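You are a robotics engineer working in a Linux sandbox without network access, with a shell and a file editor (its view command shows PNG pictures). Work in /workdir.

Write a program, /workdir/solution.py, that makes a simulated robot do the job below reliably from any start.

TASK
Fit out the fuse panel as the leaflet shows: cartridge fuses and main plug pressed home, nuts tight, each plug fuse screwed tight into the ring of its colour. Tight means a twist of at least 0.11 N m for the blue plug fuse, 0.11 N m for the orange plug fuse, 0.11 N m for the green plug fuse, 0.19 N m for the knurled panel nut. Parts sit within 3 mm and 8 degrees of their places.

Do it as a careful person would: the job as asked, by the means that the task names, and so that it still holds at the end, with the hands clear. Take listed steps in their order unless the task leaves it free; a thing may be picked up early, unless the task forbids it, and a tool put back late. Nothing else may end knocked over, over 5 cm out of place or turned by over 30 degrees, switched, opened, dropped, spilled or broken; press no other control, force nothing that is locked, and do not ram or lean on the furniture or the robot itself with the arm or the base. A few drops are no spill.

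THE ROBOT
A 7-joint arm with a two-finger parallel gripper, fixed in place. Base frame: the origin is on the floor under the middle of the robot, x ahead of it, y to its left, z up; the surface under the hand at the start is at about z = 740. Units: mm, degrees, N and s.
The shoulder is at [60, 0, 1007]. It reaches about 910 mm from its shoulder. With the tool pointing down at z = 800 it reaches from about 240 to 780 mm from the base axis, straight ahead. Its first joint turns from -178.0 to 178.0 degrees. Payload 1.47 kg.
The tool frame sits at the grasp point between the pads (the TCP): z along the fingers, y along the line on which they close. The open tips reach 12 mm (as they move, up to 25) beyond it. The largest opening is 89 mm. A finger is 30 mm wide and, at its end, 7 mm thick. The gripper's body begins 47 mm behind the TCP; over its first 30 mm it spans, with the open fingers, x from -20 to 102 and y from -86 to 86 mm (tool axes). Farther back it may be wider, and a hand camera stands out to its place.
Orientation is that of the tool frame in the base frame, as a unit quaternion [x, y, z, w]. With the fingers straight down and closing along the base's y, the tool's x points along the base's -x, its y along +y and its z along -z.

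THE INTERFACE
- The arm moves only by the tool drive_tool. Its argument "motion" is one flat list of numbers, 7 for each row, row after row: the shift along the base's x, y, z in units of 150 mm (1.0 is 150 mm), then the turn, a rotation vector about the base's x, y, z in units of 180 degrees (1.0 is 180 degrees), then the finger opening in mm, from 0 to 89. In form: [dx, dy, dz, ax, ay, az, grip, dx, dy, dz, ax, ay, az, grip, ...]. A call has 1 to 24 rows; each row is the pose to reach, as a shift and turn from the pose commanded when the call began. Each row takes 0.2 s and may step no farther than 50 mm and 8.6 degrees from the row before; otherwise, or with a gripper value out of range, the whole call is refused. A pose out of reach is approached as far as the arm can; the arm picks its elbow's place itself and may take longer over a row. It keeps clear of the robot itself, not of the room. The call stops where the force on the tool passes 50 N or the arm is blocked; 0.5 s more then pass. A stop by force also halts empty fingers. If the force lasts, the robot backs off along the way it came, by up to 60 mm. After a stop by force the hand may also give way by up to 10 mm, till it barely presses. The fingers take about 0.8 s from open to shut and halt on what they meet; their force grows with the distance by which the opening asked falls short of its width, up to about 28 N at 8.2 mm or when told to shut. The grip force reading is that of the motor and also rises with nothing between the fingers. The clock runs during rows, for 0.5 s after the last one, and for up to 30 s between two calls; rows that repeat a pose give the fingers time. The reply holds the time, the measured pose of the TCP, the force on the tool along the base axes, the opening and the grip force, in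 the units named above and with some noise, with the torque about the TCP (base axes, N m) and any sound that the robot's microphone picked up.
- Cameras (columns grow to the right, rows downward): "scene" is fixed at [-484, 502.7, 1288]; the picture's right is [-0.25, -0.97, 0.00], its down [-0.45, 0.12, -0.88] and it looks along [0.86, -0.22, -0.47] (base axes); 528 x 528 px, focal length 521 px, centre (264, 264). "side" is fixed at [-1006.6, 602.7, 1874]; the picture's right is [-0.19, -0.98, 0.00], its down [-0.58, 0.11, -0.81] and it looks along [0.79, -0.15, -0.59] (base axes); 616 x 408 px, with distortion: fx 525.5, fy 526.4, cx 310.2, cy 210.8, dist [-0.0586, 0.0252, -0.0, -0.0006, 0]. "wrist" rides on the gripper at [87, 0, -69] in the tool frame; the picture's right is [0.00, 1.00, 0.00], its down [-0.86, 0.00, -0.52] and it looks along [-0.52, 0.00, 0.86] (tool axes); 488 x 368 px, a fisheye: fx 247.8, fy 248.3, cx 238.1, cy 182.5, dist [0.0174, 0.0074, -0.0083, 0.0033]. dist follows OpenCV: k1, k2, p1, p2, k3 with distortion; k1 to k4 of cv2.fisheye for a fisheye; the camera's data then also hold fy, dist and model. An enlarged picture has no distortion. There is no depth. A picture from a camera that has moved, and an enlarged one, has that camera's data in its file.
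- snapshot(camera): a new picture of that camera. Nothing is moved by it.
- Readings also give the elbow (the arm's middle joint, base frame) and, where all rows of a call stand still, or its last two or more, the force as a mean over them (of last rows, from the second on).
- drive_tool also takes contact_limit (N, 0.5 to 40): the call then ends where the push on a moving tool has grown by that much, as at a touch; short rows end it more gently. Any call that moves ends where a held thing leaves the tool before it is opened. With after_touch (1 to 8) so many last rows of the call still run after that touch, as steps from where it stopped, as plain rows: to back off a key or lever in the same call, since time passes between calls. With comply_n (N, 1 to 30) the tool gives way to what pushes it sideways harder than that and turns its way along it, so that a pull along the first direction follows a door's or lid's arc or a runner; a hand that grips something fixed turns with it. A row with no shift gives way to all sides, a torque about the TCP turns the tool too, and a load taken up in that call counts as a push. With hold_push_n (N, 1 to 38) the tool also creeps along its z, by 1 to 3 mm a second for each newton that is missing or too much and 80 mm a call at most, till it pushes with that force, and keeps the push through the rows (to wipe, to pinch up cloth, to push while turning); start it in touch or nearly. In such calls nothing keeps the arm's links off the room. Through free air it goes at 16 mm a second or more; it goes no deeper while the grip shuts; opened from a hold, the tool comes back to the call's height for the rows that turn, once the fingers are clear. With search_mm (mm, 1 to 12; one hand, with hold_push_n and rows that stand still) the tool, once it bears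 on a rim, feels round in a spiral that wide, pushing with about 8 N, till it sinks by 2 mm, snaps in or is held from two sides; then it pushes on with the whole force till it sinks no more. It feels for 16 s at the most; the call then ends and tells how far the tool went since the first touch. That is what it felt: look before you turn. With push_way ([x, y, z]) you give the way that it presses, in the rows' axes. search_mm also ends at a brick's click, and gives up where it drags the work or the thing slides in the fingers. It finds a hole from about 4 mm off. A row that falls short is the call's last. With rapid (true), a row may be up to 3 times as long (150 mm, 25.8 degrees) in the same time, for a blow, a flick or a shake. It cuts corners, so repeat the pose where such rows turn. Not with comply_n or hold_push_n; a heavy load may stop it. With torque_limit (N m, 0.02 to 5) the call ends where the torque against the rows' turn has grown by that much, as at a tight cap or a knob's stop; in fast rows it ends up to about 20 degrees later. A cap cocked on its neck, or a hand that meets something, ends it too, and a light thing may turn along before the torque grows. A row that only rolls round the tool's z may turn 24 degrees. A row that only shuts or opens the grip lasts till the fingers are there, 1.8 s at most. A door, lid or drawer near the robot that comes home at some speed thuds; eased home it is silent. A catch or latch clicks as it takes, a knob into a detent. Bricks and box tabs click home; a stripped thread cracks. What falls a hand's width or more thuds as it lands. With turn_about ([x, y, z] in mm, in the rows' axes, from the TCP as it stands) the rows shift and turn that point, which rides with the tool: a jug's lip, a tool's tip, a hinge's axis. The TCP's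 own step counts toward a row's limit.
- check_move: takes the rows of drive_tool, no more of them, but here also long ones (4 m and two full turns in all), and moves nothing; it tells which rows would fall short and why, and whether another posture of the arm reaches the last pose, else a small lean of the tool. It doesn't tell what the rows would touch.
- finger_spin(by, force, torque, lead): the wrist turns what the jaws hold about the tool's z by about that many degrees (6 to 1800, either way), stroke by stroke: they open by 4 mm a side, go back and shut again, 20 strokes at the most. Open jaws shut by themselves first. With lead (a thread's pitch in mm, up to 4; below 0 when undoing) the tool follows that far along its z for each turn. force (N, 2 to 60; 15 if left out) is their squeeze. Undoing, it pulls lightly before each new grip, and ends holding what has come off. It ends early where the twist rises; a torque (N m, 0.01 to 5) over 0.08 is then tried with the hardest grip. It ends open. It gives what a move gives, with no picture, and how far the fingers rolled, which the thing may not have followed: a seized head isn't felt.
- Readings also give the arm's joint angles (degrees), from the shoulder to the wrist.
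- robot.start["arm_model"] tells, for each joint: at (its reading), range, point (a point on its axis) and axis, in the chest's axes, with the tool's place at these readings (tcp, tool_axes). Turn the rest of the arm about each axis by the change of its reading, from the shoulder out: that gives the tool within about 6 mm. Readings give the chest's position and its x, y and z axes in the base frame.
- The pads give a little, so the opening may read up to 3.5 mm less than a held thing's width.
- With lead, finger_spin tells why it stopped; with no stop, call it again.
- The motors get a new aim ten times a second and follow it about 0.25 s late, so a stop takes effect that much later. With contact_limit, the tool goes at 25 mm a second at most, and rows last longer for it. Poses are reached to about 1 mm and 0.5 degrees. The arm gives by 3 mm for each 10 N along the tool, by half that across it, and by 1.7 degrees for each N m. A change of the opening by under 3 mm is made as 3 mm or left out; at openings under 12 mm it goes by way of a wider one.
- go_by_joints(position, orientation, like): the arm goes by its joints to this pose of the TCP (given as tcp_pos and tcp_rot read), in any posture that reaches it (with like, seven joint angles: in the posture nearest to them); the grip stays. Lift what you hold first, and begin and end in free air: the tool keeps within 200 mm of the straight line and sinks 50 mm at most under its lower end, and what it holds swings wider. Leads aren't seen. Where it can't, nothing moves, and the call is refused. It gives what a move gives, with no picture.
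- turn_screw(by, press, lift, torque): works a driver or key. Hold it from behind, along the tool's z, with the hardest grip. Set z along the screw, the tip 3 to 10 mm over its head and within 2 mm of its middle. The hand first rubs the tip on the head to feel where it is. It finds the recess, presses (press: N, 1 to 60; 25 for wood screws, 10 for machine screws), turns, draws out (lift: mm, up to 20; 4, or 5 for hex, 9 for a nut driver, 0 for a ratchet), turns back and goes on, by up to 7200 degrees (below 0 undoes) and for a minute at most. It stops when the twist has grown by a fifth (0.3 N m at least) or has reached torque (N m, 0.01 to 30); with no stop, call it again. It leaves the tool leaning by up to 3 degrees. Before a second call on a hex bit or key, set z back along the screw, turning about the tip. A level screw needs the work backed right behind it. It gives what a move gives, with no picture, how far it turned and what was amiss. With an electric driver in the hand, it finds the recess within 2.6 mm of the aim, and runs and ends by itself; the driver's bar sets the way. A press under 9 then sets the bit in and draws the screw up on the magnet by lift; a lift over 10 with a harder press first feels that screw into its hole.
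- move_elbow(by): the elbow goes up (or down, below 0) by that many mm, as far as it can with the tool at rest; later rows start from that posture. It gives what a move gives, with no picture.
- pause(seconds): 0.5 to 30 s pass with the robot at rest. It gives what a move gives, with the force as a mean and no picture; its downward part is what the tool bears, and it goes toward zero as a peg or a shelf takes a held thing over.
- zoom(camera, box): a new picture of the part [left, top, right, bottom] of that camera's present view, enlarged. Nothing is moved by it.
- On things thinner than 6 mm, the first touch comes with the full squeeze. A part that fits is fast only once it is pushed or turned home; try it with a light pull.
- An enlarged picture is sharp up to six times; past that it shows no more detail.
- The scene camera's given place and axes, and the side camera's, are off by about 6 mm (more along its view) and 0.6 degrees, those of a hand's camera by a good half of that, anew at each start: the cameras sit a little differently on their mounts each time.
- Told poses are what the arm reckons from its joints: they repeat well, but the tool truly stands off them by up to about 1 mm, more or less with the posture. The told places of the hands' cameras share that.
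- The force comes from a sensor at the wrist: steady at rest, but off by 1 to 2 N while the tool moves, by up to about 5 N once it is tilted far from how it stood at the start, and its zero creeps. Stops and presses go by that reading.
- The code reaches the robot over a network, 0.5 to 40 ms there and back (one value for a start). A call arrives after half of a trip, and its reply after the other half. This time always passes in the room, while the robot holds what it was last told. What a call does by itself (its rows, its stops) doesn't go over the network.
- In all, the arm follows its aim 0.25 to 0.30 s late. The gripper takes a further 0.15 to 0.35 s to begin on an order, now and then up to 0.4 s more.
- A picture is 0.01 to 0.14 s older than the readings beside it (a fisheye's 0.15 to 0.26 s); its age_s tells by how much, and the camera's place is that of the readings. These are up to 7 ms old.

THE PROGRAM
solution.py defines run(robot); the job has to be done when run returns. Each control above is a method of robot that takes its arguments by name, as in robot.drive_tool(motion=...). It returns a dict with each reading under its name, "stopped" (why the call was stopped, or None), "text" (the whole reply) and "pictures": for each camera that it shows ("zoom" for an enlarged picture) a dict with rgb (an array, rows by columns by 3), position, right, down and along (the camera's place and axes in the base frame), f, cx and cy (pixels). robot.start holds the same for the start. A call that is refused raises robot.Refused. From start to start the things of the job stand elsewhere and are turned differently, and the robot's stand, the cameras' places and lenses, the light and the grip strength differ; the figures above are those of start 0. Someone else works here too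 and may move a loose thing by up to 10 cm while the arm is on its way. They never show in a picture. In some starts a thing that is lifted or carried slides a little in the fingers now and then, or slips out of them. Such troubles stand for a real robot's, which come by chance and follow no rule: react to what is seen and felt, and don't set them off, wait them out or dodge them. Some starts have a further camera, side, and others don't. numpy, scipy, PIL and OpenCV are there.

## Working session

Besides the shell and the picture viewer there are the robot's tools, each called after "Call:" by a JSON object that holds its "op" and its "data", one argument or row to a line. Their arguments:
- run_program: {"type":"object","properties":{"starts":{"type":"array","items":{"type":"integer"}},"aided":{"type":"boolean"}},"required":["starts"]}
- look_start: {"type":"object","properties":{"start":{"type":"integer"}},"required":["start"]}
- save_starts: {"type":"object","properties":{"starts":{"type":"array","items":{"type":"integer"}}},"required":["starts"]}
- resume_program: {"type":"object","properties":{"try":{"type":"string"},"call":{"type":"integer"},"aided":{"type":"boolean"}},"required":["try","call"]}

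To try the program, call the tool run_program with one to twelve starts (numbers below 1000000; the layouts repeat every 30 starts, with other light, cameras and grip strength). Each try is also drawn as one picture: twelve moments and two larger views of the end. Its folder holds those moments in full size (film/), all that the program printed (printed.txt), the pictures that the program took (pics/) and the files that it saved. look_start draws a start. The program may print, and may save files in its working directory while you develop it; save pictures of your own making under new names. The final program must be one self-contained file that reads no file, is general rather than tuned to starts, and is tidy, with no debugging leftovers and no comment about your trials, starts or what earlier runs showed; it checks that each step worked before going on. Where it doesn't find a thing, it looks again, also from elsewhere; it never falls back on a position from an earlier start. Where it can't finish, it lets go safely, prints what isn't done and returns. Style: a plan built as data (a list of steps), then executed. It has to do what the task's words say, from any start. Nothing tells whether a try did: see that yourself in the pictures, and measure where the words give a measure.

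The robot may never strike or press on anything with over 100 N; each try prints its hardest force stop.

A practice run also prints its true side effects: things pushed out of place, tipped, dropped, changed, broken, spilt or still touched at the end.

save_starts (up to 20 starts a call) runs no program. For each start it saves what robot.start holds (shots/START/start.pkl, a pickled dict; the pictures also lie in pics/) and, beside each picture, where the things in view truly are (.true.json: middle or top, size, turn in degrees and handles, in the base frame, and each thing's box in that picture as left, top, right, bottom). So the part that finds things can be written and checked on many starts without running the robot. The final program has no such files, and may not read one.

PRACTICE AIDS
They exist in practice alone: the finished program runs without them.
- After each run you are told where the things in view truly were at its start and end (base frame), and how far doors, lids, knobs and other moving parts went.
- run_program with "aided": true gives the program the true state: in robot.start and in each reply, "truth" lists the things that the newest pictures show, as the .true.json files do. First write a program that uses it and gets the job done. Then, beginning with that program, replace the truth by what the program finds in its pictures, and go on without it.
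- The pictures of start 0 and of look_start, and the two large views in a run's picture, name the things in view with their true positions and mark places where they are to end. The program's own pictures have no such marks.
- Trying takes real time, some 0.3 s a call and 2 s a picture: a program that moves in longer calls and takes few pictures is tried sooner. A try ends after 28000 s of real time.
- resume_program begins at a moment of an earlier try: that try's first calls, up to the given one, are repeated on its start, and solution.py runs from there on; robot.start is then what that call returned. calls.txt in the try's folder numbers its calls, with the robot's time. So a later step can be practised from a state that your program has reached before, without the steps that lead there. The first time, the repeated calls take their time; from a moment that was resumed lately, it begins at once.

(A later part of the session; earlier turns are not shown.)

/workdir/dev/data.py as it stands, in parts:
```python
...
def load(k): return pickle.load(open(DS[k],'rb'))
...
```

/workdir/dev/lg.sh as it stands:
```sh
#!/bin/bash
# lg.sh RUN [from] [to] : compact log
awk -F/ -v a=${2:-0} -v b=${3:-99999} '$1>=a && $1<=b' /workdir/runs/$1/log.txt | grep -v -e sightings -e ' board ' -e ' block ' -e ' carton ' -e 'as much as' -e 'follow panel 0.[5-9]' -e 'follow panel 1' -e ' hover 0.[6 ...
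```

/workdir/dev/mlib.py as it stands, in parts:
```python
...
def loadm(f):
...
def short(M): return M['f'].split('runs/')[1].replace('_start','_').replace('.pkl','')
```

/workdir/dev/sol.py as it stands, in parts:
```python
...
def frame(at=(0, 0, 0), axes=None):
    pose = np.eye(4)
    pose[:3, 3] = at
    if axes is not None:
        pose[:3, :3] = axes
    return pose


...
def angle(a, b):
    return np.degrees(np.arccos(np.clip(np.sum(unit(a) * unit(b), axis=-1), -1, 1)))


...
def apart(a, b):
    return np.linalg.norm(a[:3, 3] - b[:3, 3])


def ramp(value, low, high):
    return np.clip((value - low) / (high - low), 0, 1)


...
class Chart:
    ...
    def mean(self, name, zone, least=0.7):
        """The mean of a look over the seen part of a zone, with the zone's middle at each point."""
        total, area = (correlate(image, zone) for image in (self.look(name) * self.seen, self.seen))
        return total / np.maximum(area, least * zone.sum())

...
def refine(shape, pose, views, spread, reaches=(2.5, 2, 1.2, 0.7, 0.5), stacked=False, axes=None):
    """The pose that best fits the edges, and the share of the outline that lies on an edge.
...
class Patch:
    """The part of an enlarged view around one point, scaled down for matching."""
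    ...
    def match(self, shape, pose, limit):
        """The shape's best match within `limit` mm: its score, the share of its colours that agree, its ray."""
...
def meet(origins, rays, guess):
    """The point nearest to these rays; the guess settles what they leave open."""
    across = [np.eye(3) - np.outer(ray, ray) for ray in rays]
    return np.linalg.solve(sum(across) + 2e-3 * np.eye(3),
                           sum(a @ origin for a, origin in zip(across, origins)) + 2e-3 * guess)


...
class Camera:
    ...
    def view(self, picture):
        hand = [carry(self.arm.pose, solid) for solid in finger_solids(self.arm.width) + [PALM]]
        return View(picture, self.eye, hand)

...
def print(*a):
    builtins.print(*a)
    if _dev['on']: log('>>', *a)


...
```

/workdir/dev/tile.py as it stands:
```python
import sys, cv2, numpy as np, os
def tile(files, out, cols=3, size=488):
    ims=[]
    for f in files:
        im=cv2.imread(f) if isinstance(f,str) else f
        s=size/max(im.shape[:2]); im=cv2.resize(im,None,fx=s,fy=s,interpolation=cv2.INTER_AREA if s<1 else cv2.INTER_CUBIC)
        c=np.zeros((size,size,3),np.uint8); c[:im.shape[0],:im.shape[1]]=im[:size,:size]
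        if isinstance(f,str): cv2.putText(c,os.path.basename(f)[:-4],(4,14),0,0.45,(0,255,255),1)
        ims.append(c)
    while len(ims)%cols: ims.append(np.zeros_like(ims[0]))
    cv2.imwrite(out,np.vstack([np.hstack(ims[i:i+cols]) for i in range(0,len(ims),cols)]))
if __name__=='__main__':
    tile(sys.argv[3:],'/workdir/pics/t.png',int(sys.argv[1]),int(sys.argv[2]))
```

```bash
cd /workdir; bash dev/lg.sh 041_start25 853 1200 220; cat dev/tr.sh
```

```text
853 inspect 0.76 at [35.1 -32.1 34.9] tilt 0.3
853 sits 0.17 -0.23 0.27
853 ===== plug fuse 4 0
855 ring {'blue': np.float32(1.0), 'orange': np.float32(0.0), 'green': np.float32(0.0)}
858 examine blue plug fuse 0.65 at [266.3 -225.4 16.7] tilt 77.6
863 examine blue plug fuse 0.62 at [267. -226. 14.6] tilt 77.6
863 grip cost 58.80 onward 4.13 width 32.90 gap 16 pitch 50.00 posture [257.22 -29.88 27.56 12.12]
883 ! ['out of reach, approached as far as the arm can: row 13 (row 13: joint 7 at its end (1 is at the shoulder); short by 3.0 mm and 2.0 degrees)']
883 >> plug fuse 4: the arm did not get there (out of reach)
883 ===== plug fuse 4 1
886 ! ['out of reach, approached as far as the arm can: row 3 (row 3: joint 7 at its end (1 is at the shoulder); short by 9.0 mm and 1.0 degrees)']
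886 rest [80. 0. 0.] 35.67
887 ! ['out of reach, approached as far as the arm can: row 1 (row 1: joint 7 at its end (1 is at the shoulder); short by 30.0 mm and 6.0 degrees)']
890 in hand blue plug fuse 0.67 0.67 [-0.43 -0.12 0.41 -0.14 0.29 0.17] held [7.79 -0.08 27.] at [230.4 9.7 42.9] tilt 80.7
890 rest [80. 0. 0.] 28.53
894 unwind [2.7, 40.2, 79.2, 95.2, 139.6, -79.2, -171.5]
900 set down at [290.6 11.2 15.6] tilt 80.1
908 unwind [3.5, 37.0, 75.4, 95.1, 143.2, -77.1, -142.5]
937 inspect 0.00 at [92.4 -29.1 37.4] tilt 12.8
940 examine blue plug fuse 0.65 at [289.8 11.6 14.1] tilt 81.5
944 examine blue plug fuse 0.72 at [290.2 11.8 15.5] tilt 79.2
944 grip cost 27.62 onward -5.12 width 32.90 gap 16 pitch 30.00 posture [415.71 7.34 49.24 3.64]
969 in hand blue plug fuse 0.49 0.48 [-0.51 -0.14 0.8 0.34 2.04 -0.21] held [4.94 -0.22 29.93] at [90.5 -32. 77.9] tilt 2.1
969 in hand blue plug fuse 0.48 0.48 [-1.44 -0.11 1.93 0.37 2.12 -0.23] held [4.03 -0.2 31.05] at [91.4 -31.1 77.4] tilt 2.2
976 felt [0. 0.] height 4.30 side [-0.58 0.68] [-0.48 -0.32] [-1.6 -1.1 -2.]
992 stroke 278.59 left 1.50 z 808.40 off [-0.01 -0.26] [-1.7 -2.8 -1.] twist -0.02 32.90 27.30 None
1012 ! ['STOP
1012 stroke 180.23 left -1.00 z 806.20 off [0.29 -0.36] [-0.4 -0.7 -1.] twist -0.20 32.90 27.10 STOP
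   tw 0.16 0.19 0.19
1039 inspect 0.70 at [90.2 -32. 34.9] tilt 0.6
1039 sits 0.32 0.02 0.68
1039 ===== main plug 0
1043 examine main plug 0.90 at [-366.6 -190.3 21.5] tilt 0.7
1047 examine main plug 0.06 at [-367. -190.2 22.2] tilt 0.7
1057 examine main plug 0.00 at [94.3 -280.2 30.4] tilt 122.3
1062 combed 0.00 at [-132.3 -65.5 80.1] tilt 74.9
1062 combed 0.00 at [-141.2 16.5 55.3] tilt 76.0
1062 combed 0.00 at [-155.2 28.9 57.7] tilt 121.4
1062 combed 0.00 at [-64.2 -14.9 59.7] tilt 70.8
1062 combed 0.10 at [-75.8 13.4 60.9] tilt 128.4
1062 combed 0.01 at [-81.8 13.3 66.5] tilt 126.1
1079 combed 0.00 at [-20.8 -67.4 82.1] tilt 126.1
1079 combed 0.55 at [-48.1 4. 46.6] tilt 126.5
1079 combed 0.29 at [-50.3 9.4 56.8] tilt 124.3
1079 combed 0.02 at [15.5 -20.2 35.8] tilt 124.5
1079 combed 0.06 at [-2.4 0.6 42.2] tilt 139.2
1079 combed 0.00 at [49. 42.8 82.] tilt 74.6
1096 examine main plug 0.48 at [-49.3 3. 44.4] tilt 110.8
1102 examine main plug 0.34 at [-45.2 1. 33.2] tilt 179.3
1110 combed 0.00 at [91.3 -29.1 35.5] tilt 169.8
1110 combed 0.00 at [66.5 0.4 71.] tilt 129.3
1110 combed 0.00 at [61. 39.1 79.7] tilt 34.3
1110 combed 0.00 at [144.2 -67.2 79.4] tilt 124.5
1110 combed 0.00 at [122.2 -10.2 66.6] tilt 127.0
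1110 combed 0.00 at [120.1 44.7 66.6] tilt 77.4
1110 >> main plug: the main plug is not where it was seen
1110 ===== main plug 1
1154 inspect 0.00 at [-43.7 0.8 40.9] tilt 2.7
1158 examine main plug 0.90 at [-365.2 -111.5 19.2] tilt 125.6
1164 examine main plug 0.92 at [-365.7 -112.4 17.6] tilt 125.2
1164 grip cost 245.06 onward 171.00 width 42.60 gap 16 pitch 80.00 posture [452.04 63.47 45.24 35.29]
1181 rest [38. 0. 0.] 29.95
1188 in hand main plug 0.86 0.86 [-0.29 -0.1 -0.26 -0.13 0.21 -0.1] held [-2.41 -0.09 19.85] at [-369.5 -109.5 47.1] tilt 38.3
1188 rest [38. 0. 0.] 20.88
1193 set down at [-369.8 -109.4 18.2] tilt 37.7
1200 examine main plug 0.74 at [-369.7 -109.7 19.2] tilt 36.5
#!/bin/bash
# tr.sh RUN from to : compact trace
awk -v a=$2 -v b=$3 '{t=$1; sub(/\/.*/,"",t); if(t+0>0) T=t+0} T>=a && T<=b' /workdir/runs/$1/trace.txt | grep -v -e cam-reading -e sightings -e '  ! ' | sed -e "s/\"stopped in row \([0-9]*\)[^\"]*\"/STOP\1/" -e "s/'stops so far[^']*'//" -e "s/'mean force[^']*'//" -e 's/  */ /g' -e 's/\[ /[/g' -e 's/ \]/]/g' -e 's/\[\]//' -e "s/'contact_limit'/c/" -e "s/'torque_limit'/t/" -e 's/, / /g' | cut -c1-${4:-190}
```

```bash
cd /workdir; cat src/c_vision.py | sed -n 150,388p; ls runs/041_start24 | head -100 | tr '\n' ' '
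```

```text
        contrasts = []
        for name, radius in marks:
            outer = int((1.4 * radius + 10) / self.step)
            xs, ys = np.meshgrid(*[np.arange(-outer, outer + 1) * self.step] * 2)
            distance = np.hypot(xs, ys)
            ring = (distance > 1.4 * radius + 2) & (distance <= outer * self.step)
            around = np.max([self.mean(name, ring & (side >= 0), 0.05) for side in (xs, -xs, ys, -ys)], axis=0)
            contrasts.append(self.mean(name, distance <= radius) - around)
        contrast = np.exp(np.mean(np.log(np.clip(contrasts, 0.005, 1)), axis=0))
        peaks = (contrast == cv2.dilate(contrast, np.ones((int(44 / self.step),) * 2, np.uint8))) & (contrast > 0.07)
        return list(zip(contrast[peaks], self.points[peaks]))


def best_match(charts, shape, headings):
    """The best score of a shape in charts of one plane, and its pose there."""
    found = []
    for heading in headings:
        score = np.mean([chart.scores(shape, heading) for chart in charts], axis=0)
        at = np.unravel_index(np.argmax(score), score.shape)
        found.append((score[at], frame(charts[0].points[at], charts[0].plane[:3, :3]) @ spin(z=heading)))
    return max(found, key=lambda entry: entry[0])


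def pieces_of(shape, name):
    return np.array([False] + [look == name for look, _ in shape])


def paint(outlines, size):
    """A picture of piece numbers, from 1 on, with later pieces over earlier ones."""
    labels = np.zeros(size, np.uint8)
    for number, outline in enumerate(outlines, 1):
        hull = cv2.convexHull(np.round(np.clip(outline, -2e4, 2e4) * 16).astype(np.int32))
        cv2.fillConvexPoly(labels, hull, number, shift=4)
    return labels


def stencils(shape, labels, border):
    """For each look, +1 where the shape shows it and less than 0 in a border round the shape."""
    square = np.ones((2 * border + 1,) * 2, np.uint8)
    around = (cv2.dilate(labels, square) > 0) & (labels == 0)
    rim = cv2.dilate(around.astype(np.uint8), np.ones((5, 5), np.uint8)) > 0
    for name in {look for look, _ in shape if look}:
        own = pieces_of(shape, name)[labels]
        beside = cv2.dilate((own & rim).astype(np.uint8), square) > 0
        yield name, own.astype(np.float32) - 0.5 * (around & beside).astype(np.float32)


def ordered(shape, pose, view, stacked):
    """The pieces of a stack along its own z, far ones first."""
    if not stacked:
        return shape
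    level = carry(inverse(pose), view.pose[:3, 3])[2]
    return sorted(shape, key=lambda piece: -abs(level - piece[1][:, 2].mean()) - (piece[0] != 'dark') * 3)


def sample(image, pixels):
    return map_coordinates(image, [pixels[..., 1], pixels[..., 0]], order=1)


def outline_points(view, shape, pose):
    """Points along the visible outline of each piece, with their outward normals in the picture."""
    outlines = [view.project(carry(pose, points)) for _, points in shape]
    labels, seen = paint(outlines, view.size), view.seen()
    for number, ((look, points), outline) in enumerate(zip(shape, outlines), 1):
        if look is None:
            continue
        hull = cv2.convexHull(outline.astype(np.float32), returnPoints=False)[:, 0]
        loop = np.r_[hull, hull[0]]
        run = np.r_[0, np.cumsum(np.linalg.norm(np.diff(outline[loop], axis=0), axis=1))]
        steps = np.linspace(0, run[-1], int(np.clip(run[-1] / 4, 12, 150)), endpoint=False)
        model, ahead = (np.stack([np.interp(steps + d, run, points[loop, k]) for k in range(3)], 1)
                        for d in (0.1, 0.2))
        pixels = view.project(carry(pose, model))
        normals = unit(view.project(carry(pose, ahead)) - pixels)[:, ::-1] * (1, -1)
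        inside = np.all((pixels > 5) & (pixels < np.array(view.size[::-1]) - 6), axis=1)
        model, pixels, normals = model[inside], pixels[inside], normals[inside]
        inner, outer = (labels[tuple(np.round(pixels + d * normals).astype(int).T[::-1])] for d in (-1.5, 2.5))
        alike = pieces_of(shape, look) & (look not in SHADES)
        keep = (inner == number) & (outer < number) & ~alike[outer] & (sample(seen, pixels) > 0.99)
        if keep.any():
            yield look, model[keep], pixels[keep], normals[keep]


def edge_marks(view, shape, pose, reach):
    """Pairs the shape's outline with the picture's edges that lie within `reach` mm of it."""
    span = max(1.5, reach * view.pixels_per_mm(pose[:3, 3]))
    offsets = np.arange(-np.ceil(span) - 3, np.ceil(span) + 3.1, 0.5)
    rows = [np.zeros((0, 8))]
    for look, model, pixels, normals in outline_points(view, shape, pose):
        line = pixels[:, None] + normals[:, None] * offsets[:, None]
        colour = np.sqrt(np.stack([sample(view.smooth[..., k], line) for k in range(3)], -1) + 6)
        drop = (colour[:, 4:-6] - colour[:, 6:-4])
        if look in SHADES:
            strength = SHADES[look] * drop.sum(2) / np.sqrt(3)
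        else:
            member = sample(view.look(look), line)
            gate = np.maximum(ramp(member[:, :-10] - member[:, 10:], 0.1, 0.5), FAINT.get(look, 0))
            strength = np.linalg.norm(drop, axis=2) * gate
        peak = np.argmax(strength[:, 1:-1], axis=1) + 1
        before, top, after = (strength[np.arange(len(peak)), peak + k] for k in (-1, 0, 1))
        offset = offsets[5 + peak] + 0.25 * (before - after) / np.minimum(before - 2 * top + after, -1e-6)
        weight = ramp(top, 0.12, 0.4) * (top >= np.maximum(before, after))
        offset = np.where(weight > 0, offset, 0)
        rows.append(np.c_[model, pixels + normals * offset[:, None], normals, weight])
    return np.vstack(rows)


def misses(view, pose, marks):
    return np.sum((view.project(carry(pose, marks[:, :3])) - marks[:, 3:5]) * marks[:, 5:7], axis=1)


def adjust(shape, place, views, spread, reaches, stacked=False):
    """Finds the values x, each within about its spread, for which place(x) fits the views' edges."""
    x, spread = np.zeros(len(spread)), np.array(spread, float)
    for reach in reaches:
        pose = place(x)
        marks = [edge_marks(view, ordered(shape, pose, view, stacked), pose, reach) for view in views]
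        trust = np.concatenate([m[:, 7] for m in marks])
        slack = np.concatenate([np.full(len(m), max(0.5, reach * view.pixels_per_mm(pose[:3, 3]) / 3))
                                for view, m in zip(views, marks)])

        def errors(values):
            trial = place(values)
            return np.concatenate([misses(view, trial, m) for view, m in zip(views, marks)]) / slack

        slope = np.stack([errors(x + 0.01 * step) for step in np.eye(len(x))], 1)
        error = errors(x)
        slope = (slope - error[:, None]) / 0.01
        change = np.zeros(len(x))
        for _ in range(4):
            weight = trust / (1 + (error + slope @ change) ** 2) / 4
            normal = slope.T @ (slope * weight[:, None]) + np.diag(spread ** -2)
            change = -np.linalg.solve(normal, slope.T @ (weight * error) + x / spread ** 2)
        x = x + change
    hits = (trust > 0.2) & (np.abs(error + slope @ change) < 2)
    return place(x), hits.mean() if len(hits) >= 20 else 0.0


def refine(shape, pose, views, spread, reaches=(2.5, 2, 1.2, 0.7, 0.5), stacked=False, axes=None):
    """The pose that best fits the edges, and the share of the outline that lies on an edge.

    The spread is that of a shift and a turn in `axes` (the base's if left out). In a single view a small
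    part may also seem 2 % larger or smaller than it is, so that its size says little of its distance.
    """
    pivot = frame(pose[:3, 3], None if axes is None else axes[:3, :3])

    def place(x):
        return pivot @ nudge(x[:6]) @ inverse(pivot) @ pose @ frame(axes=np.eye(3) * (1 + x[6] / 100))

    found, fit = adjust(shape, place, views, (*spread, 2 if stacked and len(views) == 1 else 0.001), reaches, stacked)
    return frame(found[:3, 3], unit(found[:3, :3])), fit


def calibrate(eye, shape, pose, views):
    """Corrects the hand camera's told place so that a known shape fits all views at once."""
    def place(x):
        eye.fix = nudge(x[6:])
        return pose @ nudge(x[:6])

    spread = (15, 15, 0.15, 0.05, 0.05, 5, 5, 5, 6, 0.5, 0.5, 0.5)
    return adjust(shape, place, views, spread, (9, 7, 5, 3, 2, 1.2, 0.8, 0.8))


def grain(image, faint):
    """The direction of the edge at each pixel, as the cosine and sine of twice its angle; 0 where there is none."""
    across, down = (np.atleast_3d(cv2.Sobel(image, cv2.CV_32F, *order)) / 8 for order in ((1, 0), (0, 1)))
    total = np.sum(across ** 2 + down ** 2, axis=2) + faint ** 2
    return np.sum(across ** 2 - down ** 2, axis=2) / total, np.sum(2 * across * down, axis=2) / total


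def correlate(image, stencil):
    return cv2.filter2D(image, -1, stencil.astype(np.float32), borderType=cv2.BORDER_CONSTANT)


class Patch:
    """The part of an enlarged view around one point, scaled down for matching."""

    RESOLUTION, HALF = 1.3, 70

    def __init__(self, view, point):
        self.view, self.scale = view, self.RESOLUTION / view.pixels_per_mm(point)
        self.offset = self.HALF - view.project(point) * self.scale
        self.seen, self.maps = self.lay(view.seen()), {}
        inner = cv2.erode(self.seen, np.ones((3, 3)))
        self.grain = [part * inner for part in grain(self.lay(np.sqrt(view.smooth + 6)), 0.3)]

    def lay(self, image):
        soft = cv2.GaussianBlur(image, (0, 0), 0.4 / self.scale)
        return cv2.warpAffine(soft, np.c_[np.eye(2) * self.scale, self.offset], (2 * self.HALF + 1,) * 2)

    def look(self, name):
        if name not in self.maps:
            self.maps[name] = (2 * self.lay(self.view.look(name)) - 1) * self.seen
        return self.maps[name]

    def match(self, shape, pose, limit):
        """The shape's best match within `limit` mm: its score, the share of its colours that agree, its ray."""
        shape = ordered(shape, pose, self.view, True)
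        middle = self.view.project(pose[:3, 3])
        outlines = [(self.view.project(carry(pose, points)) - middle) * self.scale for _, points in shape]
        reach = int(np.abs(np.vstack(outlines)).max() + 4)
        labels = paint([outline + reach for outline in outlines], (2 * reach + 1,) * 2)
        colours = area = 0
        for name, stencil in stencils(shape, labels, 2):
            colours = colours + correlate(self.look(name), stencil)
            area = area + correlate(self.seen, np.abs(stencil))
        drawing = np.dstack([labels == number for number in range(len(shape) + 1)]).astype(np.float32)
        lines = grain(cv2.GaussianBlur(drawing, (0, 0), 0.7), 0.3)
        score = colours + 3 * sum(correlate(seen, drawn) for seen, drawn in zip(self.grain, lines))
        rows, columns = np.indices(score.shape)
        x, y = middle * self.scale + self.offset
        score[np.hypot(columns - x, rows - y) > max(0.75, limit * self.RESOLUTION)] = -1e9
        at = np.unravel_index(np.argmax(score), score.shape)
        return score[at], colours[at] / max(area[at], 100), self.view.ray((at[::-1] - self.offset) / self.scale)


def meet(origins, rays, guess):
    """The point nearest to these rays; the guess settles what they leave open."""
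    across = [np.eye(3) - np.outer(ray, ray) for ray in rays]
    return np.linalg.solve(sum(across) + 2e-3 * np.eye(3),
                           sum(a @ origin for a, origin in zip(across, origins)) + 2e-3 * guess)


def recognise(shape, guesses, views, limit, spread=(5, 5, 5, 12, 12, 12), axes=None):
    """The pose of a small part within `limit` mm of one of the guesses, and how well it matches, up to 1."""
    point = guesses[0][:3, 3]
    patches = [Patch(view, point) for view in views]
    origins = [view.pose[:3, 3] for view in views]
    rough = []
    for guess in guesses:
        scores, _, rays = zip(*[patch.match(shape, guess, limit) for patch in patches])
        rough.append((sum(scores), frame(meet(origins, rays, point), guess[:3, :3])))
    fine = []
    for pose in guesses[:1] + [pose for _, pose in sorted(rough, key=lambda entry: -entry[0])[:4]]:
        pose, fit = refine(shape, pose, views, spread, (3, 2.5, 2, 1.2, 0.7, 0.5), True, axes)
        scores, shares, _ = zip(*[patch.match(shape, pose, 0.8) for patch in patches])
        colours = np.mean(shares) + 1.5 * max(0, fit - 0.5)  # a good outline makes up for colours lost in glare
        fine.append((max(sum(scores) + 300, 1) * fit ** 2, pose, fit * ramp(colours, -0.05, 0.2)))
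    return max(fine, key=lambda entry: entry[0])[1:]
calls.txt d001_46_panel.jpg d003_58_fuse.jpg d004_61_fuse.jpg d005_67_fuse.jpg d006_78_fuse.jpg d007_78_panel.jpg d008_106_panel.jpg d009_106_fuse.jpg d010_109_fuse.jpg d011_112_fuse.jpg d012_118_fuse.jpg d013_134_fuse.jpg d014_134_panel.jpg d015_163_panel.jpg d016_163_fuse.jpg d017_169_cover.jpg d018_174_cover.jpg d019_186_cover.jpg d020_201_cover.jpg d021_201_panel.jpg d022_204_nut.jpg d023_204_nut.jpg d024_210_nut.jpg d025_214_nut.jpg d026_226_nut.jpg d027_237_nut.jpg d028_240_nut.jpg d029_244_nut.jpg d030_256_nut.jpg d031_256_nut.jpg d032_256_panel.jpg d033_409_panel.jpg d034_409_nut.jpg d035_411_nut.jpg d036_411_nut.jpg d037_416_nut.jpg d038_416_nut.jpg d039_420_nut.jpg d040_420_nut.jpg d041_420_nut.jpg d042_420_nut.jpg d043_420_nut.jpg d044_420_nut.jpg d045_428_nut.jpg d046_432_nut.jpg d047_434_nut.jpg d048_434_nut.jpg d049_434_nut.jpg d050_434_nut.jpg d051_434_nut.jpg d052_434_nut.jpg d053_443_nut.jpg d054_443_nut.jpg d055_443_nut.jpg d056_443_nut.jpg d057_443_nut.jpg d058_443_nut.jpg d059_466_panel.jpg d061_477_panel.jpg d062_477_nut.jpg d063_481_nut.jpg d064_481_nut.jpg d065_490_nut.jpg d066_490_nut.jpg d067_494_nut.jpg d068_494_nut.jpg d069_494_nut.jpg d070_494_nut.jpg d071_494_nut.jpg d072_494_nut.jpg d073_504_nut.jpg d074_508_nut.jpg d075_510_nut.jpg d076_510_nut.jpg d077_510_nut.jpg d078_510_nut.jpg d079_510_nut.jpg d080_510_nut.jpg d081_519_nut.jpg d082_519_nut.jpg d083_519_nut.jpg d084_519_nut.jpg d085_519_nut.jpg d086_519_nut.jpg d087_528_nut.jpg d088_528_nut.jpg d089_532_nut.jpg d090_532_nut.jpg d091_551_panel.jpg d093_564_panel.jpg d094_564_nut.jpg d095_567_nut.jpg d096_567_nut.jpg d097_570_nut.jpg d098_570_nut.jpg d099_575_nut.jpg d100_575_nut.jpg d101_575_nut.jpg d102_575_nut.jpg 
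```

```bash
cd /workdir; cat src/z_dev.py
```

```text
# ---------------------------------------------------------------- development only
import builtins, pickle, time, os, json
np.set_printoptions(precision=2, suppress=True, linewidth=200)
_dev = dict(log=None, trace=None, arm=None, n=0, t0=time.time(), truth={}, on=False)


def log(*a):
    s = ' '.join(f'{v:.2f}' if isinstance(v, (float, np.floating)) else str(v) for v in a)
    if not _dev['on']:
        if _dev.get('say'): builtins.print(s)
        return
    t = _dev['arm'].reply['t']
    for f in (_dev['log'], _dev['trace']): builtins.print(f'{t:.0f}/{time.time() - _dev["t0"]:.0f}', s, file=f, flush=True)


def print(*a):
    builtins.print(*a)
    if _dev['on']: log('>>', *a)


def six(pose):
    return np.r_[pose[:3, 3], turn_between(np.eye(4), pose)]


def trace(arm, rows, last, limits):
    if not _dev['on']: return
    r = arm.reply; known = ('t', 'tcp_pos', 'tcp_rot', 'contact_force', 'moment', 'width', 'grasp_force', 'joint angles', 'elbow', 'chest position', 'chest axes', "joints allow a turn about the tool's z of")
    extra = [l for l in r['text'].split('\n') if l.split(':')[0] not in known and not l.startswith('truth')]
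    builtins.print('   ', r['t'], len(rows), limits or '', 'p', arm.pose[:3, 3], 'lag', last[:3, 3] - arm.pose[:3, 3], 'F', r['contact_force'], 'Mz', r['moment'][2], 'w', r['width'], 'q', np.round(r['joint angles']).astype(int), extra, file=_dev['trace'], flush=True)
    odd = [l for l in extra if not l.startswith(('mean force', 'stops so far')) and 'as much as was asked' not in l and limits != 'elbow']
    if odd: log('      !', odd)


def draw(tag, views, shape, pose, stacked=False):
    if not _dev['on']: return
    ims = []
    for view in views[:5]:
        z = 2 if view.fisheye else 1
        im = np.ascontiguousarray(cv2.resize(view.picture['rgb'][:, :, ::-1], None, fx=z, fy=z, interpolation=cv2.INTER_CUBIC))
        m = edge_marks(view, ordered(shape, pose, view, stacked), pose, 0.7)
        for u, w in zip((view.project(carry(pose, m[:, :3])) + .5) * z - .5, m[:, 7]): cv2.circle(im, (int(u[0] * 16), int(u[1] * 16)), 14, (0, 255, 0) if w > .2 else (255, 0, 255), -1, cv2.LINE_AA, 4)
        ims.append(im)
    h = max(i.shape[0] for i in ims); _dev['n'] += 1
    cv2.imwrite(f'd{_dev["n"]:03d}_{_dev["arm"].reply["t"]:.0f}_{tag.split()[-1]}.jpg', np.hstack([np.pad(i, ((0, h - i.shape[0]), (0, 0), (0, 0))) for i in ims]), [1, 85])


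def keep(tag, views, bench, *more):
    if not _dev['on']: return
    _dev['n'] += 1
    pickle.dump(dict(views=[(v.picture, v.cover) for v in views], fix=views[0].eye.fix, wood=views[0].eye.wood, panel=bench.panel, fitted={k: (v[0].name, v[1]) for k, v in bench.fitted.items()}, more=more), open(f'k{_dev["n"]:03d}_{tag}.pkl', 'wb'))


def keep_measure(kind, shape, guesses, views, limit, spread, axes):
    if not _dev['on']: return
    vs = [({**v.picture, 'rgb': cv2.imencode('.png', v.picture['rgb'])[1]}, v.cover) for v in views]
    pickle.dump(dict(kind=kind.name, shape=shape, guesses=guesses, views=vs, limit=limit, spread=spread, axes=axes, fix=views[0].eye.fix, wood=views[0].eye.wood, truth=_dev['truth']), open(f'm{_dev["n"] + 1:03d}.pkl', 'wb'))


def report(handler, kind, pose):
    s = f'at {carry(inverse(handler.bench.panel), pose[:3, 3]).round(1)} tilt {angle(pose[:3, 2], UP):.1f}'
    name = {'nut': 'knurled panel nut', 'cover': 'panel cover'}.get(kind.name, kind.name)
    c = carry(pose, (0, 0, 11.3)) if kind is PANEL_COVER else pose[:3, 3]
    T = [t for t in _dev['truth'] if t['name'] == name]
    if T:
        t = min(T, key=lambda t: np.linalg.norm(c - t['centre'])); s += f' err {(c - t["centre"]).round(1)} t{t.get("tilt")}'
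    return s


def prepare(fitter, steps):
    _dev.update(on=True, log=open('log.txt', 'w'), trace=open('trace.txt', 'w'), arm=fitter.arm, t0=time.time())
    call = fitter.arm.call

    def spy(control, **kw):
        r = call(control, **kw)
        if 'truth' in r and r.get('pictures'): _dev['truth'] = r['truth']
        if control in ('zoom', 'snapshot'):
            p = list(r['pictures'].values())[0]; a = fitter.arm
            builtins.print('    pic', control, 'cam-reading', np.array(p['position']) - (a.pose @ fitter.camera.mount)[:3, 3], file=_dev['trace'], flush=True)
        return r
    fitter.arm.call = spy
    drops = json.load(open('/workdir/dev/drops.json')).get(','.join(f'{v:.0f}' for v in fitter.arm.robot.start['tcp_pos']), []) if os.path.exists('/workdir/dev/drops.json') else []
    plan = json.load(open('/workdir/dev/drops.json')).get('*', {})
    rng = np.random.default_rng(int(fitter.arm.robot.start['pictures']['wrist']['rgb'].sum()) + plan.get('seed', 0))
    drops += [[title, rng.uniform(a, b)] for title, a, b in plan.get('drops', [])]
    if 'pick' in plan: drops += plan['pick'][int(os.getcwd().split('start')[-1].split('/')[0]) % len(plan['pick'])] if 'start' in os.getcwd() else plan['pick'][int(rng.integers(len(plan['pick'])))]
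    if 'only' in plan: steps = [s for s in steps if s.title in plan['only']]
    if plan.get('resume'):
        attempt = fitter.attempt; fitter.attempt = lambda step, again: attempt(step, True)
    if 'board' in plan:
        begin = fitter.begin
        def spy_begin():
            begin(); x, y, yaw = plan['board']; fitter.bench.things['board'] = (BOARD, shift(x, y, BENCH) @ spin(z=yaw))
        fitter.begin = spy_begin
    if 'fail' in plan:
        feel_in = fitter.feel_in
        def spy_feel(step, goal):
            if plan['fail'].get(step.title, 0) > 0:
                plan['fail'][step.title] -= 1; return False
            return feel_in(step, goal)
        fitter.feel_in = spy_feel
    if 'attempts' in plan: fitter.ATTEMPTS = plan['attempts']
    log('drops', drops, os.getcwd())
    insert, travel, now = fitter.insert, fitter.travel, {}

    def spy_insert(step):
        now['title'] = step.title
        return insert(step)

    def spy_travel(goal, rest=1):
        title, arm = now.pop('title', None), fitter.arm
        hit = [d for d in drops if d[0] == title]
        if not hit: return travel(goal, rest)
        if len(hit[0]) > 2:
            drops.remove(hit[0]); x, y, z, yaw = hit[0][1:]; load = fitter.load
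            at = fitter.bench.panel @ shift(x, y, z) @ spin(z=yaw) @ inverse(shift(*PLAN[[s.title for s in PLAN].index(title)].seat[:3, 3])) @ PLAN[[s.title for s in PLAN].index(title)].seat
            tool = load.kind.nearest(goal @ load.held, at) @ inverse(load.held)
            travel(shift(z=20) @ tool); arm.reach(tool, 3, contact_limit=3); arm.rest()
            log('TEST DROP', report(fitter, load.kind, arm.pose @ load.held))
            arm.fingers(arm.width + 6); arm.reach(shift(z=25) @ arm.pose); arm.fingers(0)
            raise Trouble('test drop')
        drops.remove(hit[0]); arm.raise_elbow(); rows = fitter.route(goal)
        run = np.r_[0, np.cumsum([apart(a, b) for a, b in zip(rows, rows[1:])])]
        left = [np.hypot(*(r - goal)[:2, 3]) for r in rows]; hit[0][1] = min(hit[0][1], left[0] - 1)
        n = next(i for i, d in enumerate(left) if d <= hit[0][1])
        share = (left[n - 1] - hit[0][1]) / max(left[n - 1] - left[n], 1e-6) if n else 1
        part = line(rows[n - 1], rows[n], 2) if n else [rows[0]]
        arm.drive(rows[:n] + [part[min(len(part) - 1, int(share * len(part)))]] * 2)
        log('TEST DROP', report(fitter, fitter.load.kind, arm.pose @ fitter.load.held))
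        arm.fingers(arm.width + 12); arm.fingers(0)
        raise Trouble('test drop')
    fitter.insert, fitter.travel = spy_insert, spy_travel
    return steps
```

```bash
cd /workdir; R=runs/041_start24; python3 dev/tile.py 2 700 $R/d035_411_nut.jpg $R/d036_411_nut.jpg $R/d037_416_nut.jpg $R/d038_416_nut.jpg; ls dev
```

```text
allmock.sh
build.py
c1.py
cal.pkl
data.py
dims.py
dr.sh
drops.json
drops.py
e1.py
e2.py
e3.py
e4.py
e5.py
e6.py
e7.py
ed.py
g1.py
g2.py
g3.py
g4.py
h1.py
h10.py
h11.py
h12.py
h13.py
h14.py
h15.py
h2.py
h3.py
h4.py
h5.py
h6.py
h7.py
h8.py
h9.py
hv.py
ih.py
k1.py
k10.py
k11.py
k2.py
k3.py
k4.py
k5.py
k6.py
k7.py
k8.py
k9.py
lagscan.py
lay.py
lg.sh
mk.sh
mlib.py
mock.py
n1.py
n10.py
n11.py
n2.py
n3.py
n4.py
n5.py
n6.py
n7.py
n8.py
n9.py
p1.py
pl.py
pm.py
pr.sh
quiet.py
rec.sh
rests.pkl
s1.py
s2.py
s3.py
s4.py
sol.py
stats.py
t1.py
t2.py
t3.py
t4.py
tile.py
tr.sh
v1.py
v2.py
v3.py
v4.py
vlib.py
w1.py
x1.npy
x2.npy
x_probe.py
xlib.py
z1.py
```

View /workdir/pics/t.png

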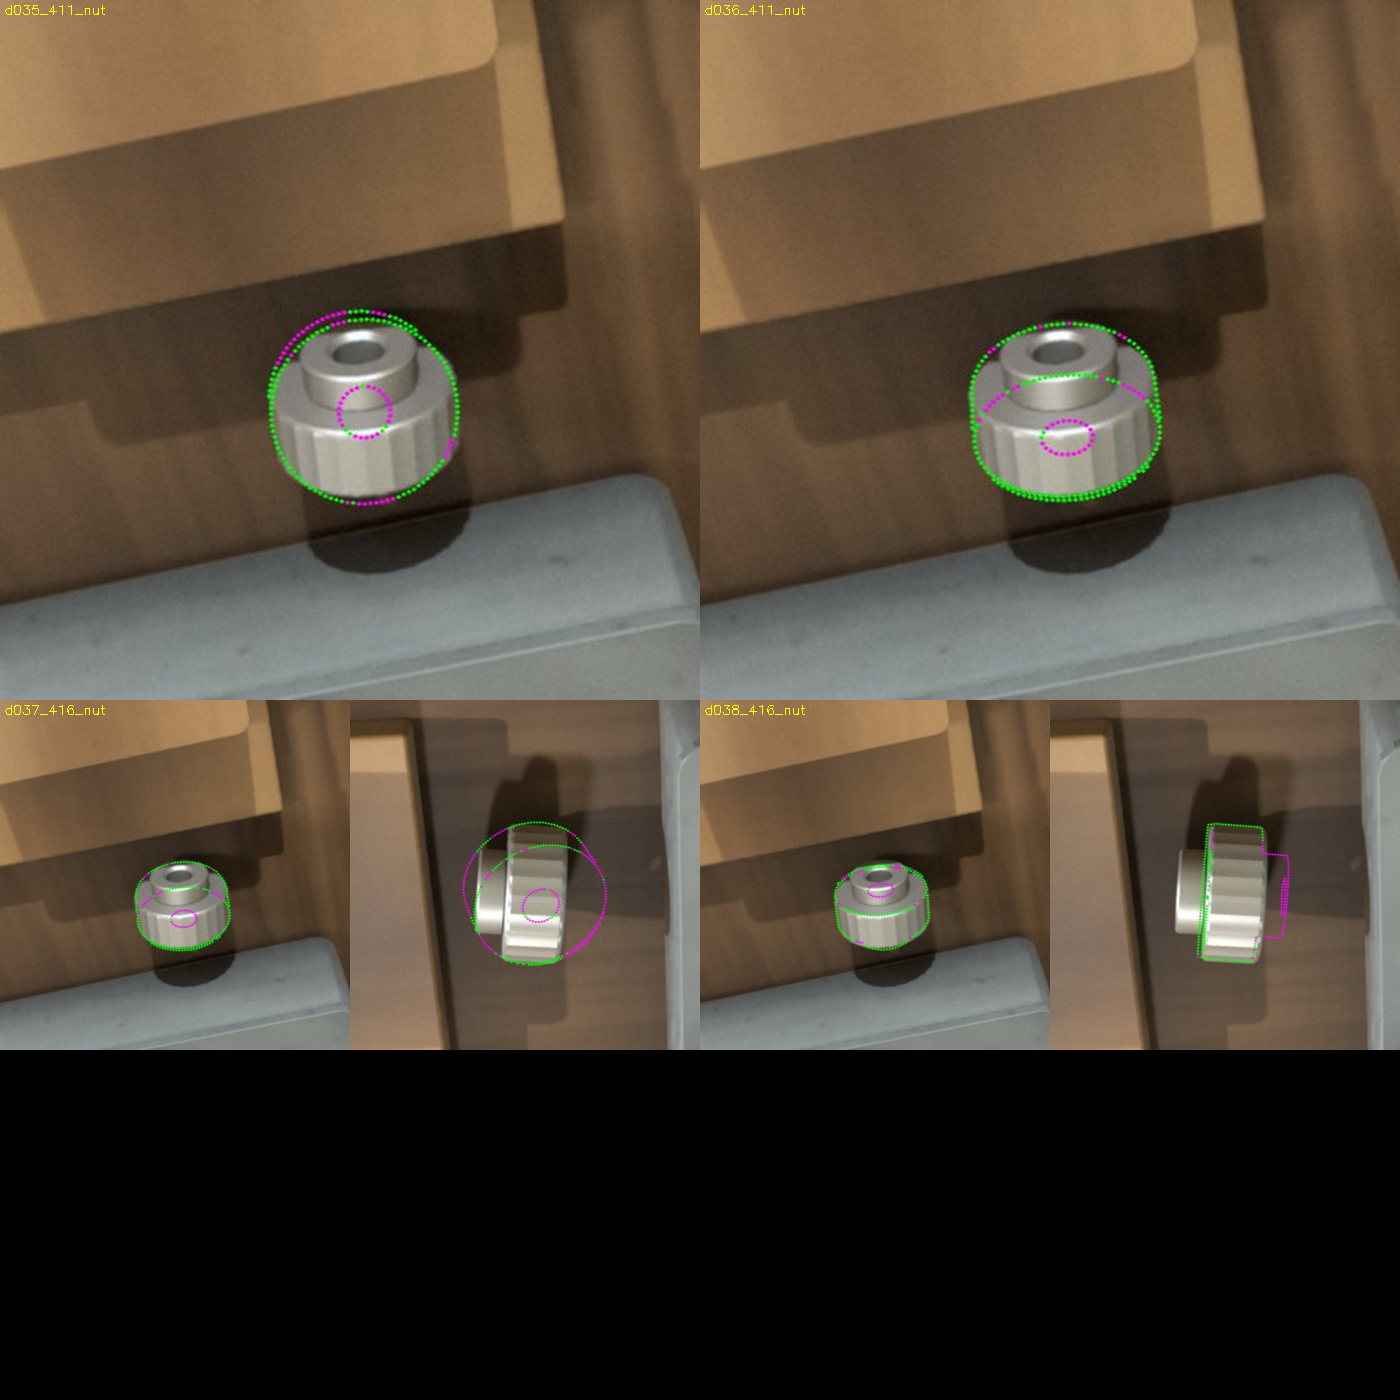

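```bash
cd /workdir; cat dev/mlib.py; ls runs/041_start24/m03*.pkl; ls runs | wc -l; du -sh runs; df -h /workdir | tail -1
```

```text
from data import *
NAME={'nut':'knurled panel nut','cover':'panel cover'}
KINDS={k.name:k for k in S.KINDS+[S.PANEL_COVER]}
def loadm(f):
    M=pickle.load(open(f,'rb'))
    pics=[({**p,'rgb':cv2.imdecode(p['rgb'],1)},c) for p,c in M['views']]
    eye=S.Eye(pics[0][0]); eye.fix=M['fix']; eye.wood=M['wood']
    M['views']=[S.View(p,eye,c) for p,c in pics]; M['K']=KINDS[M['kind']]; M['f']=f
    M['ctx']='hand' if M['axes'] is not None else 'hover' if M['spread'][2]==0.25 else 'inspect' if M['limit']==9 else 'examine'
    T=[t for t in M['truth'] if t['name']==NAME.get(M['kind'],M['kind'])]
    g=M['guesses'][0][:3,3]
    M['true']=min(T,key=lambda t:np.linalg.norm(g-t['centre'])) if T else None
    if M['true'] and np.linalg.norm(g-M['true']['centre'])>30: M['true']=None
    return M
def cases(kind,ctx=None,runs='*'):
    for f in sorted(glob.glob(f'/workdir/runs/{runs}/m*.pkl')):
        M=pickle.load(open(f,'rb'))
        if kind not in M['kind']: continue
        M=loadm(f)
        if ctx is None or M['ctx'] in ctx: yield M
def short(M): return M['f'].split('runs/')[1].replace('_start','_').replace('.pkl','')
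runs/041_start24/m030.pkl
runs/041_start24/m031.pkl
runs/041_start24/m034.pkl
runs/041_start24/m035.pkl
runs/041_start24/m036.pkl
runs/041_start24/m037.pkl
runs/041_start24/m038.pkl
runs/041_start24/m039.pkl
157
9.1G	runs
/dev/vda        252G   11G   71G  14% /
```

```bash
cd /workdir/dev; cat > r1.py <<'EOF'
from mlib import *
import sys, time
def fine(shape, guesses, views, limit, spread, axes, n):
    point = guesses[0][:3, 3]
    patches = [S.Patch(view, point) for view in views]
    origins = [view.pose[:3, 3] for view in views]
    rough = []
    for guess in guesses:
        scores, _, rays = zip(*[patch.match(shape, guess, limit) for patch in patches])
        rough.append((sum(scores), S.frame(S.meet(origins, rays, point), guess[:3, :3])))
    out = []
    def do(pose):
        pose, fit = S.refine(shape, pose, views, spread, (3, 2.5, 2, 1.2, 0.7, 0.5), True, axes)
        scores, shares, _ = zip(*[patch.match(shape, pose, 0.8) for patch in patches])
        colours = np.mean(shares) + 1.5 * max(0, fit - 0.5)
        return (max(sum(scores) + 300, 1) * fit ** 2, pose, fit * S.ramp(colours, -0.05, 0.2))
    for pose in guesses[:1] + [pose for _, pose in sorted(rough, key=lambda entry: -entry[0])[:n]]:
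        out.append(do(pose))
    return out, do
for f in sys.argv[1:]:
    M=loadm(f); t=time.time()
    out,do=fine(M['shape'],M['guesses'],M['views'],M['limit'],M['spread'],M['axes'],16)
    print(short(M),len(M['guesses']),time.time()-t)
    for i,(s,p,q) in enumerate(out): print('  ',i,round(s),round(float(q),2),p[:3,3].round(1),p[:3,2].round(2))
EOF
python3 r1.py ../runs/041_start24/m036.pkl ../runs/041_start24/m038.pkl
```

```text
041_24/m036 92 1.5812747478485107
   0 177 0.35 [322.5 601.  749.3] [-0.15  0.26  0.95]
   1 363 0.47 [323.8 599.4 751.5] [-0.58  0.82 -0.01]
   2 441 0.53 [322.7 600.9 749.6] [ 0.18 -0.2   0.96]
   3 379 0.5 [322.6 601.  749.8] [ 0.18 -0.19  0.96]
   4 263 0.41 [324.4 598.8 751.8] [-0.35  0.23 -0.91]
   5 343 0.48 [324.3 598.8 752.3] [-0.24  0.25 -0.94]
   6 888 0.74 [322.1 601.6 750.3] [ 0.59 -0.81  0.02]
   7 361 0.48 [322.5 601.  749.9] [ 0.19 -0.19  0.96]
   8 366 0.5 [323.8 599.6 752.5] [-0.46  0.66  0.6 ]
   9 397 0.51 [322.6 601.  749.7] [ 0.17 -0.2   0.96]
   10 411 0.52 [322.  601.8 750.8] [ 0.59 -0.78 -0.21]
   11 371 0.49 [322.2 601.5 750.2] [ 0.56 -0.8  -0.2 ]
   12 431 0.53 [322.7 601.  749.7] [ 0.17 -0.2   0.96]
   13 322 0.46 [325.2 599.  749.3] [-0.78  0.31  0.54]
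   14 214 0.38 [324.6 597.9 749.3] [-0.06  0.07 -1.  ]
   15 264 0.42 [323.2 598.1 749.7] [ 0.54 -0.02 -0.84]
   16 879 0.74 [322.1 601.6 750.4] [ 0.6  -0.8   0.02]
041_24/m038 93 3.3078246116638184
   0 244 0.35 [322.9 600.3 748.8] [ 0.19 -0.18  0.97]
   1 387 0.41 [324.2 598.7 750.4] [-0.57  0.82 -0.01]
   2 149 0.28 [321.8 605.3 760.2] [-0.57  0.17 -0.81]
   3 120 0.25 [320.1 607.2 757.4] [ 0.26 -0.83 -0.49]
   4 155 0.29 [320.3 604.6 755.4] [ 0.19 -0.23  0.95]
   5 1423 0.78 [321.8 602.3 751.2] [ 0.57 -0.82 -0.03]
   6 127 0.26 [321.  602.9 758.5] [-0.32  0.47 -0.82]
   7 137 0.28 [320.5 604.3 758.8] [-0.08  0.05 -1.  ]
   8 111 0.24 [322.2 605.  758.3] [-0.6  -0.09 -0.79]
   9 118 0.26 [319.6 606.6 757. ] [-0.01 -0.9  -0.43]
   10 201 0.34 [320.4 604.8 755.5] [ 0.24 -0.2   0.95]
   11 153 0.28 [319.1 606.5 757. ] [ 0.47 -0.69 -0.55]
   12 183 0.32 [320.5 604.8 755.5] [ 0.23 -0.2   0.95]
   13 173 0.31 [320.1 604.4 755.4] [ 0.06 -0.32  0.95]
   14 140 0.28 [320.  604.7 755.6] [ 0.05 -0.3   0.95]
   15 792 0.59 [322.1 601.9 751.4] [ 0.63 -0.77  0.11]
   16 137 0.28 [321.2 602.8 758.4] [-0.25  0.52 -0.81]
```

```bash
cd /workdir/dev; cat > r2.py <<'EOF'
import sys
args=sys.argv[1:]; sys.argv=sys.argv[:1]
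from r1 import *
n=0;ch=0
for pat in args:
  for f in sorted(glob.glob(f'/workdir/runs/{pat}/m*.pkl')):
    M=pickle.load(open(f,'rb'))
    if len(M['guesses'])<30 or M['kind']=='cover' or M['limit']==36: continue
    M=loadm(f)
    out,do=fine(M['shape'],M['guesses'],M['views'],M['limit'],M['spread'],M['axes'],16)
    a=max(out[:5],key=lambda e:e[0]); b=max(out,key=lambda e:e[0]); n+=1
    if a[2]<0.7 and (b[2]>a[2]+0.04):
        print(short(M),M['kind'],len(M['views']),'q',round(float(a[2]),2),'->',round(float(b[2]),2),'moved',round(S.apart(a[1],b[1]),1),'turned',round(float(S.angle(a[1][:3,2],b[1][:3,2]))),'rank',[i for i,e in enumerate(out) if e is b][0],flush=True)
print(n)
EOF
(timeout 550 python3 r2.py '041*' '037*' '038*' > /tmp/r2a.txt 2>&1 &); timeout 550 python3 r2.py '035*' > /tmp/r2b.txt 2>&1; sleep 5; cat /tmp/r2a.txt /tmp/r2b.txt
```

```text
041_21/m032 nut 2 q 0.53 -> 0.62 moved 0.8 turned 4 rank 12
041_24/m036 nut 1 q 0.53 -> 0.74 moved 1.2 turned 74 rank 6
041_24/m038 nut 2 q 0.41 -> 0.78 moved 4.4 turned 178 rank 5
041_24/m064 nut 1 q 0.05 -> 0.12 moved 2.9 turned 136 rank 15
041_24/m066 nut 1 q 0.3 -> 0.49 moved 23.9 turned 156 rank 5
041_24/m098 nut 1 q 0.04 -> 0.37 moved 14.9 turned 29 rank 12
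035_109/m069 main plug 2 q 0.65 -> 0.71 moved 0.1 turned 0 rank 8
11
```

```bash
cd /workdir; R=runs/041_start25; ls $R | grep -E '_(104[0-9]|1158)_'; bash dev/tr.sh 041_start25 1039 1048 200; python3 dev/tile.py 2 600 $R/d*_1043_plug.jpg $R/d*_1047_plug.jpg $R/d*_1158_plug.jpg
```

```text
d087_1043_plug.jpg
d088_1047_plug.jpg
d089_1047_plug.jpg
d118_1158_plug.jpg
d119_1158_plug.jpg
1039/2224 follow panel 0.94 [-0.2 -0.44 -0.37 -0.06 -0.13 0.22]
1039/2224 inspect 0.70 at [90.2 -32. 34.9] tilt 0.6
1039/2224 sits 0.32 0.02 0.68
1039/2224 >> done: plug fuse 4
1039/2224 ===== main plug 0
 1043.2 17 p [72.2 562.4 863.9] lag [0.03 0.18 0.17] F [0.2 0.0 -1.1] Mz -0.04 w 69.6 q [86 24 3 103 -1 53 -31] 
1043/2231 examine main plug 0.90 at [-366.6 -190.3 21.5] tilt 0.7
 1046.7 12 p [55.9 522.7 854.1] lag [0.03 -0.4 0.24] F [-0.1 1.0 -0.8] Mz -0.05 w 69.6 q [77 11 14 129 -6 25 -86] 
1047/2242 examine main plug 0.06 at [-367. -190.2 22.2] tilt 0.7
```

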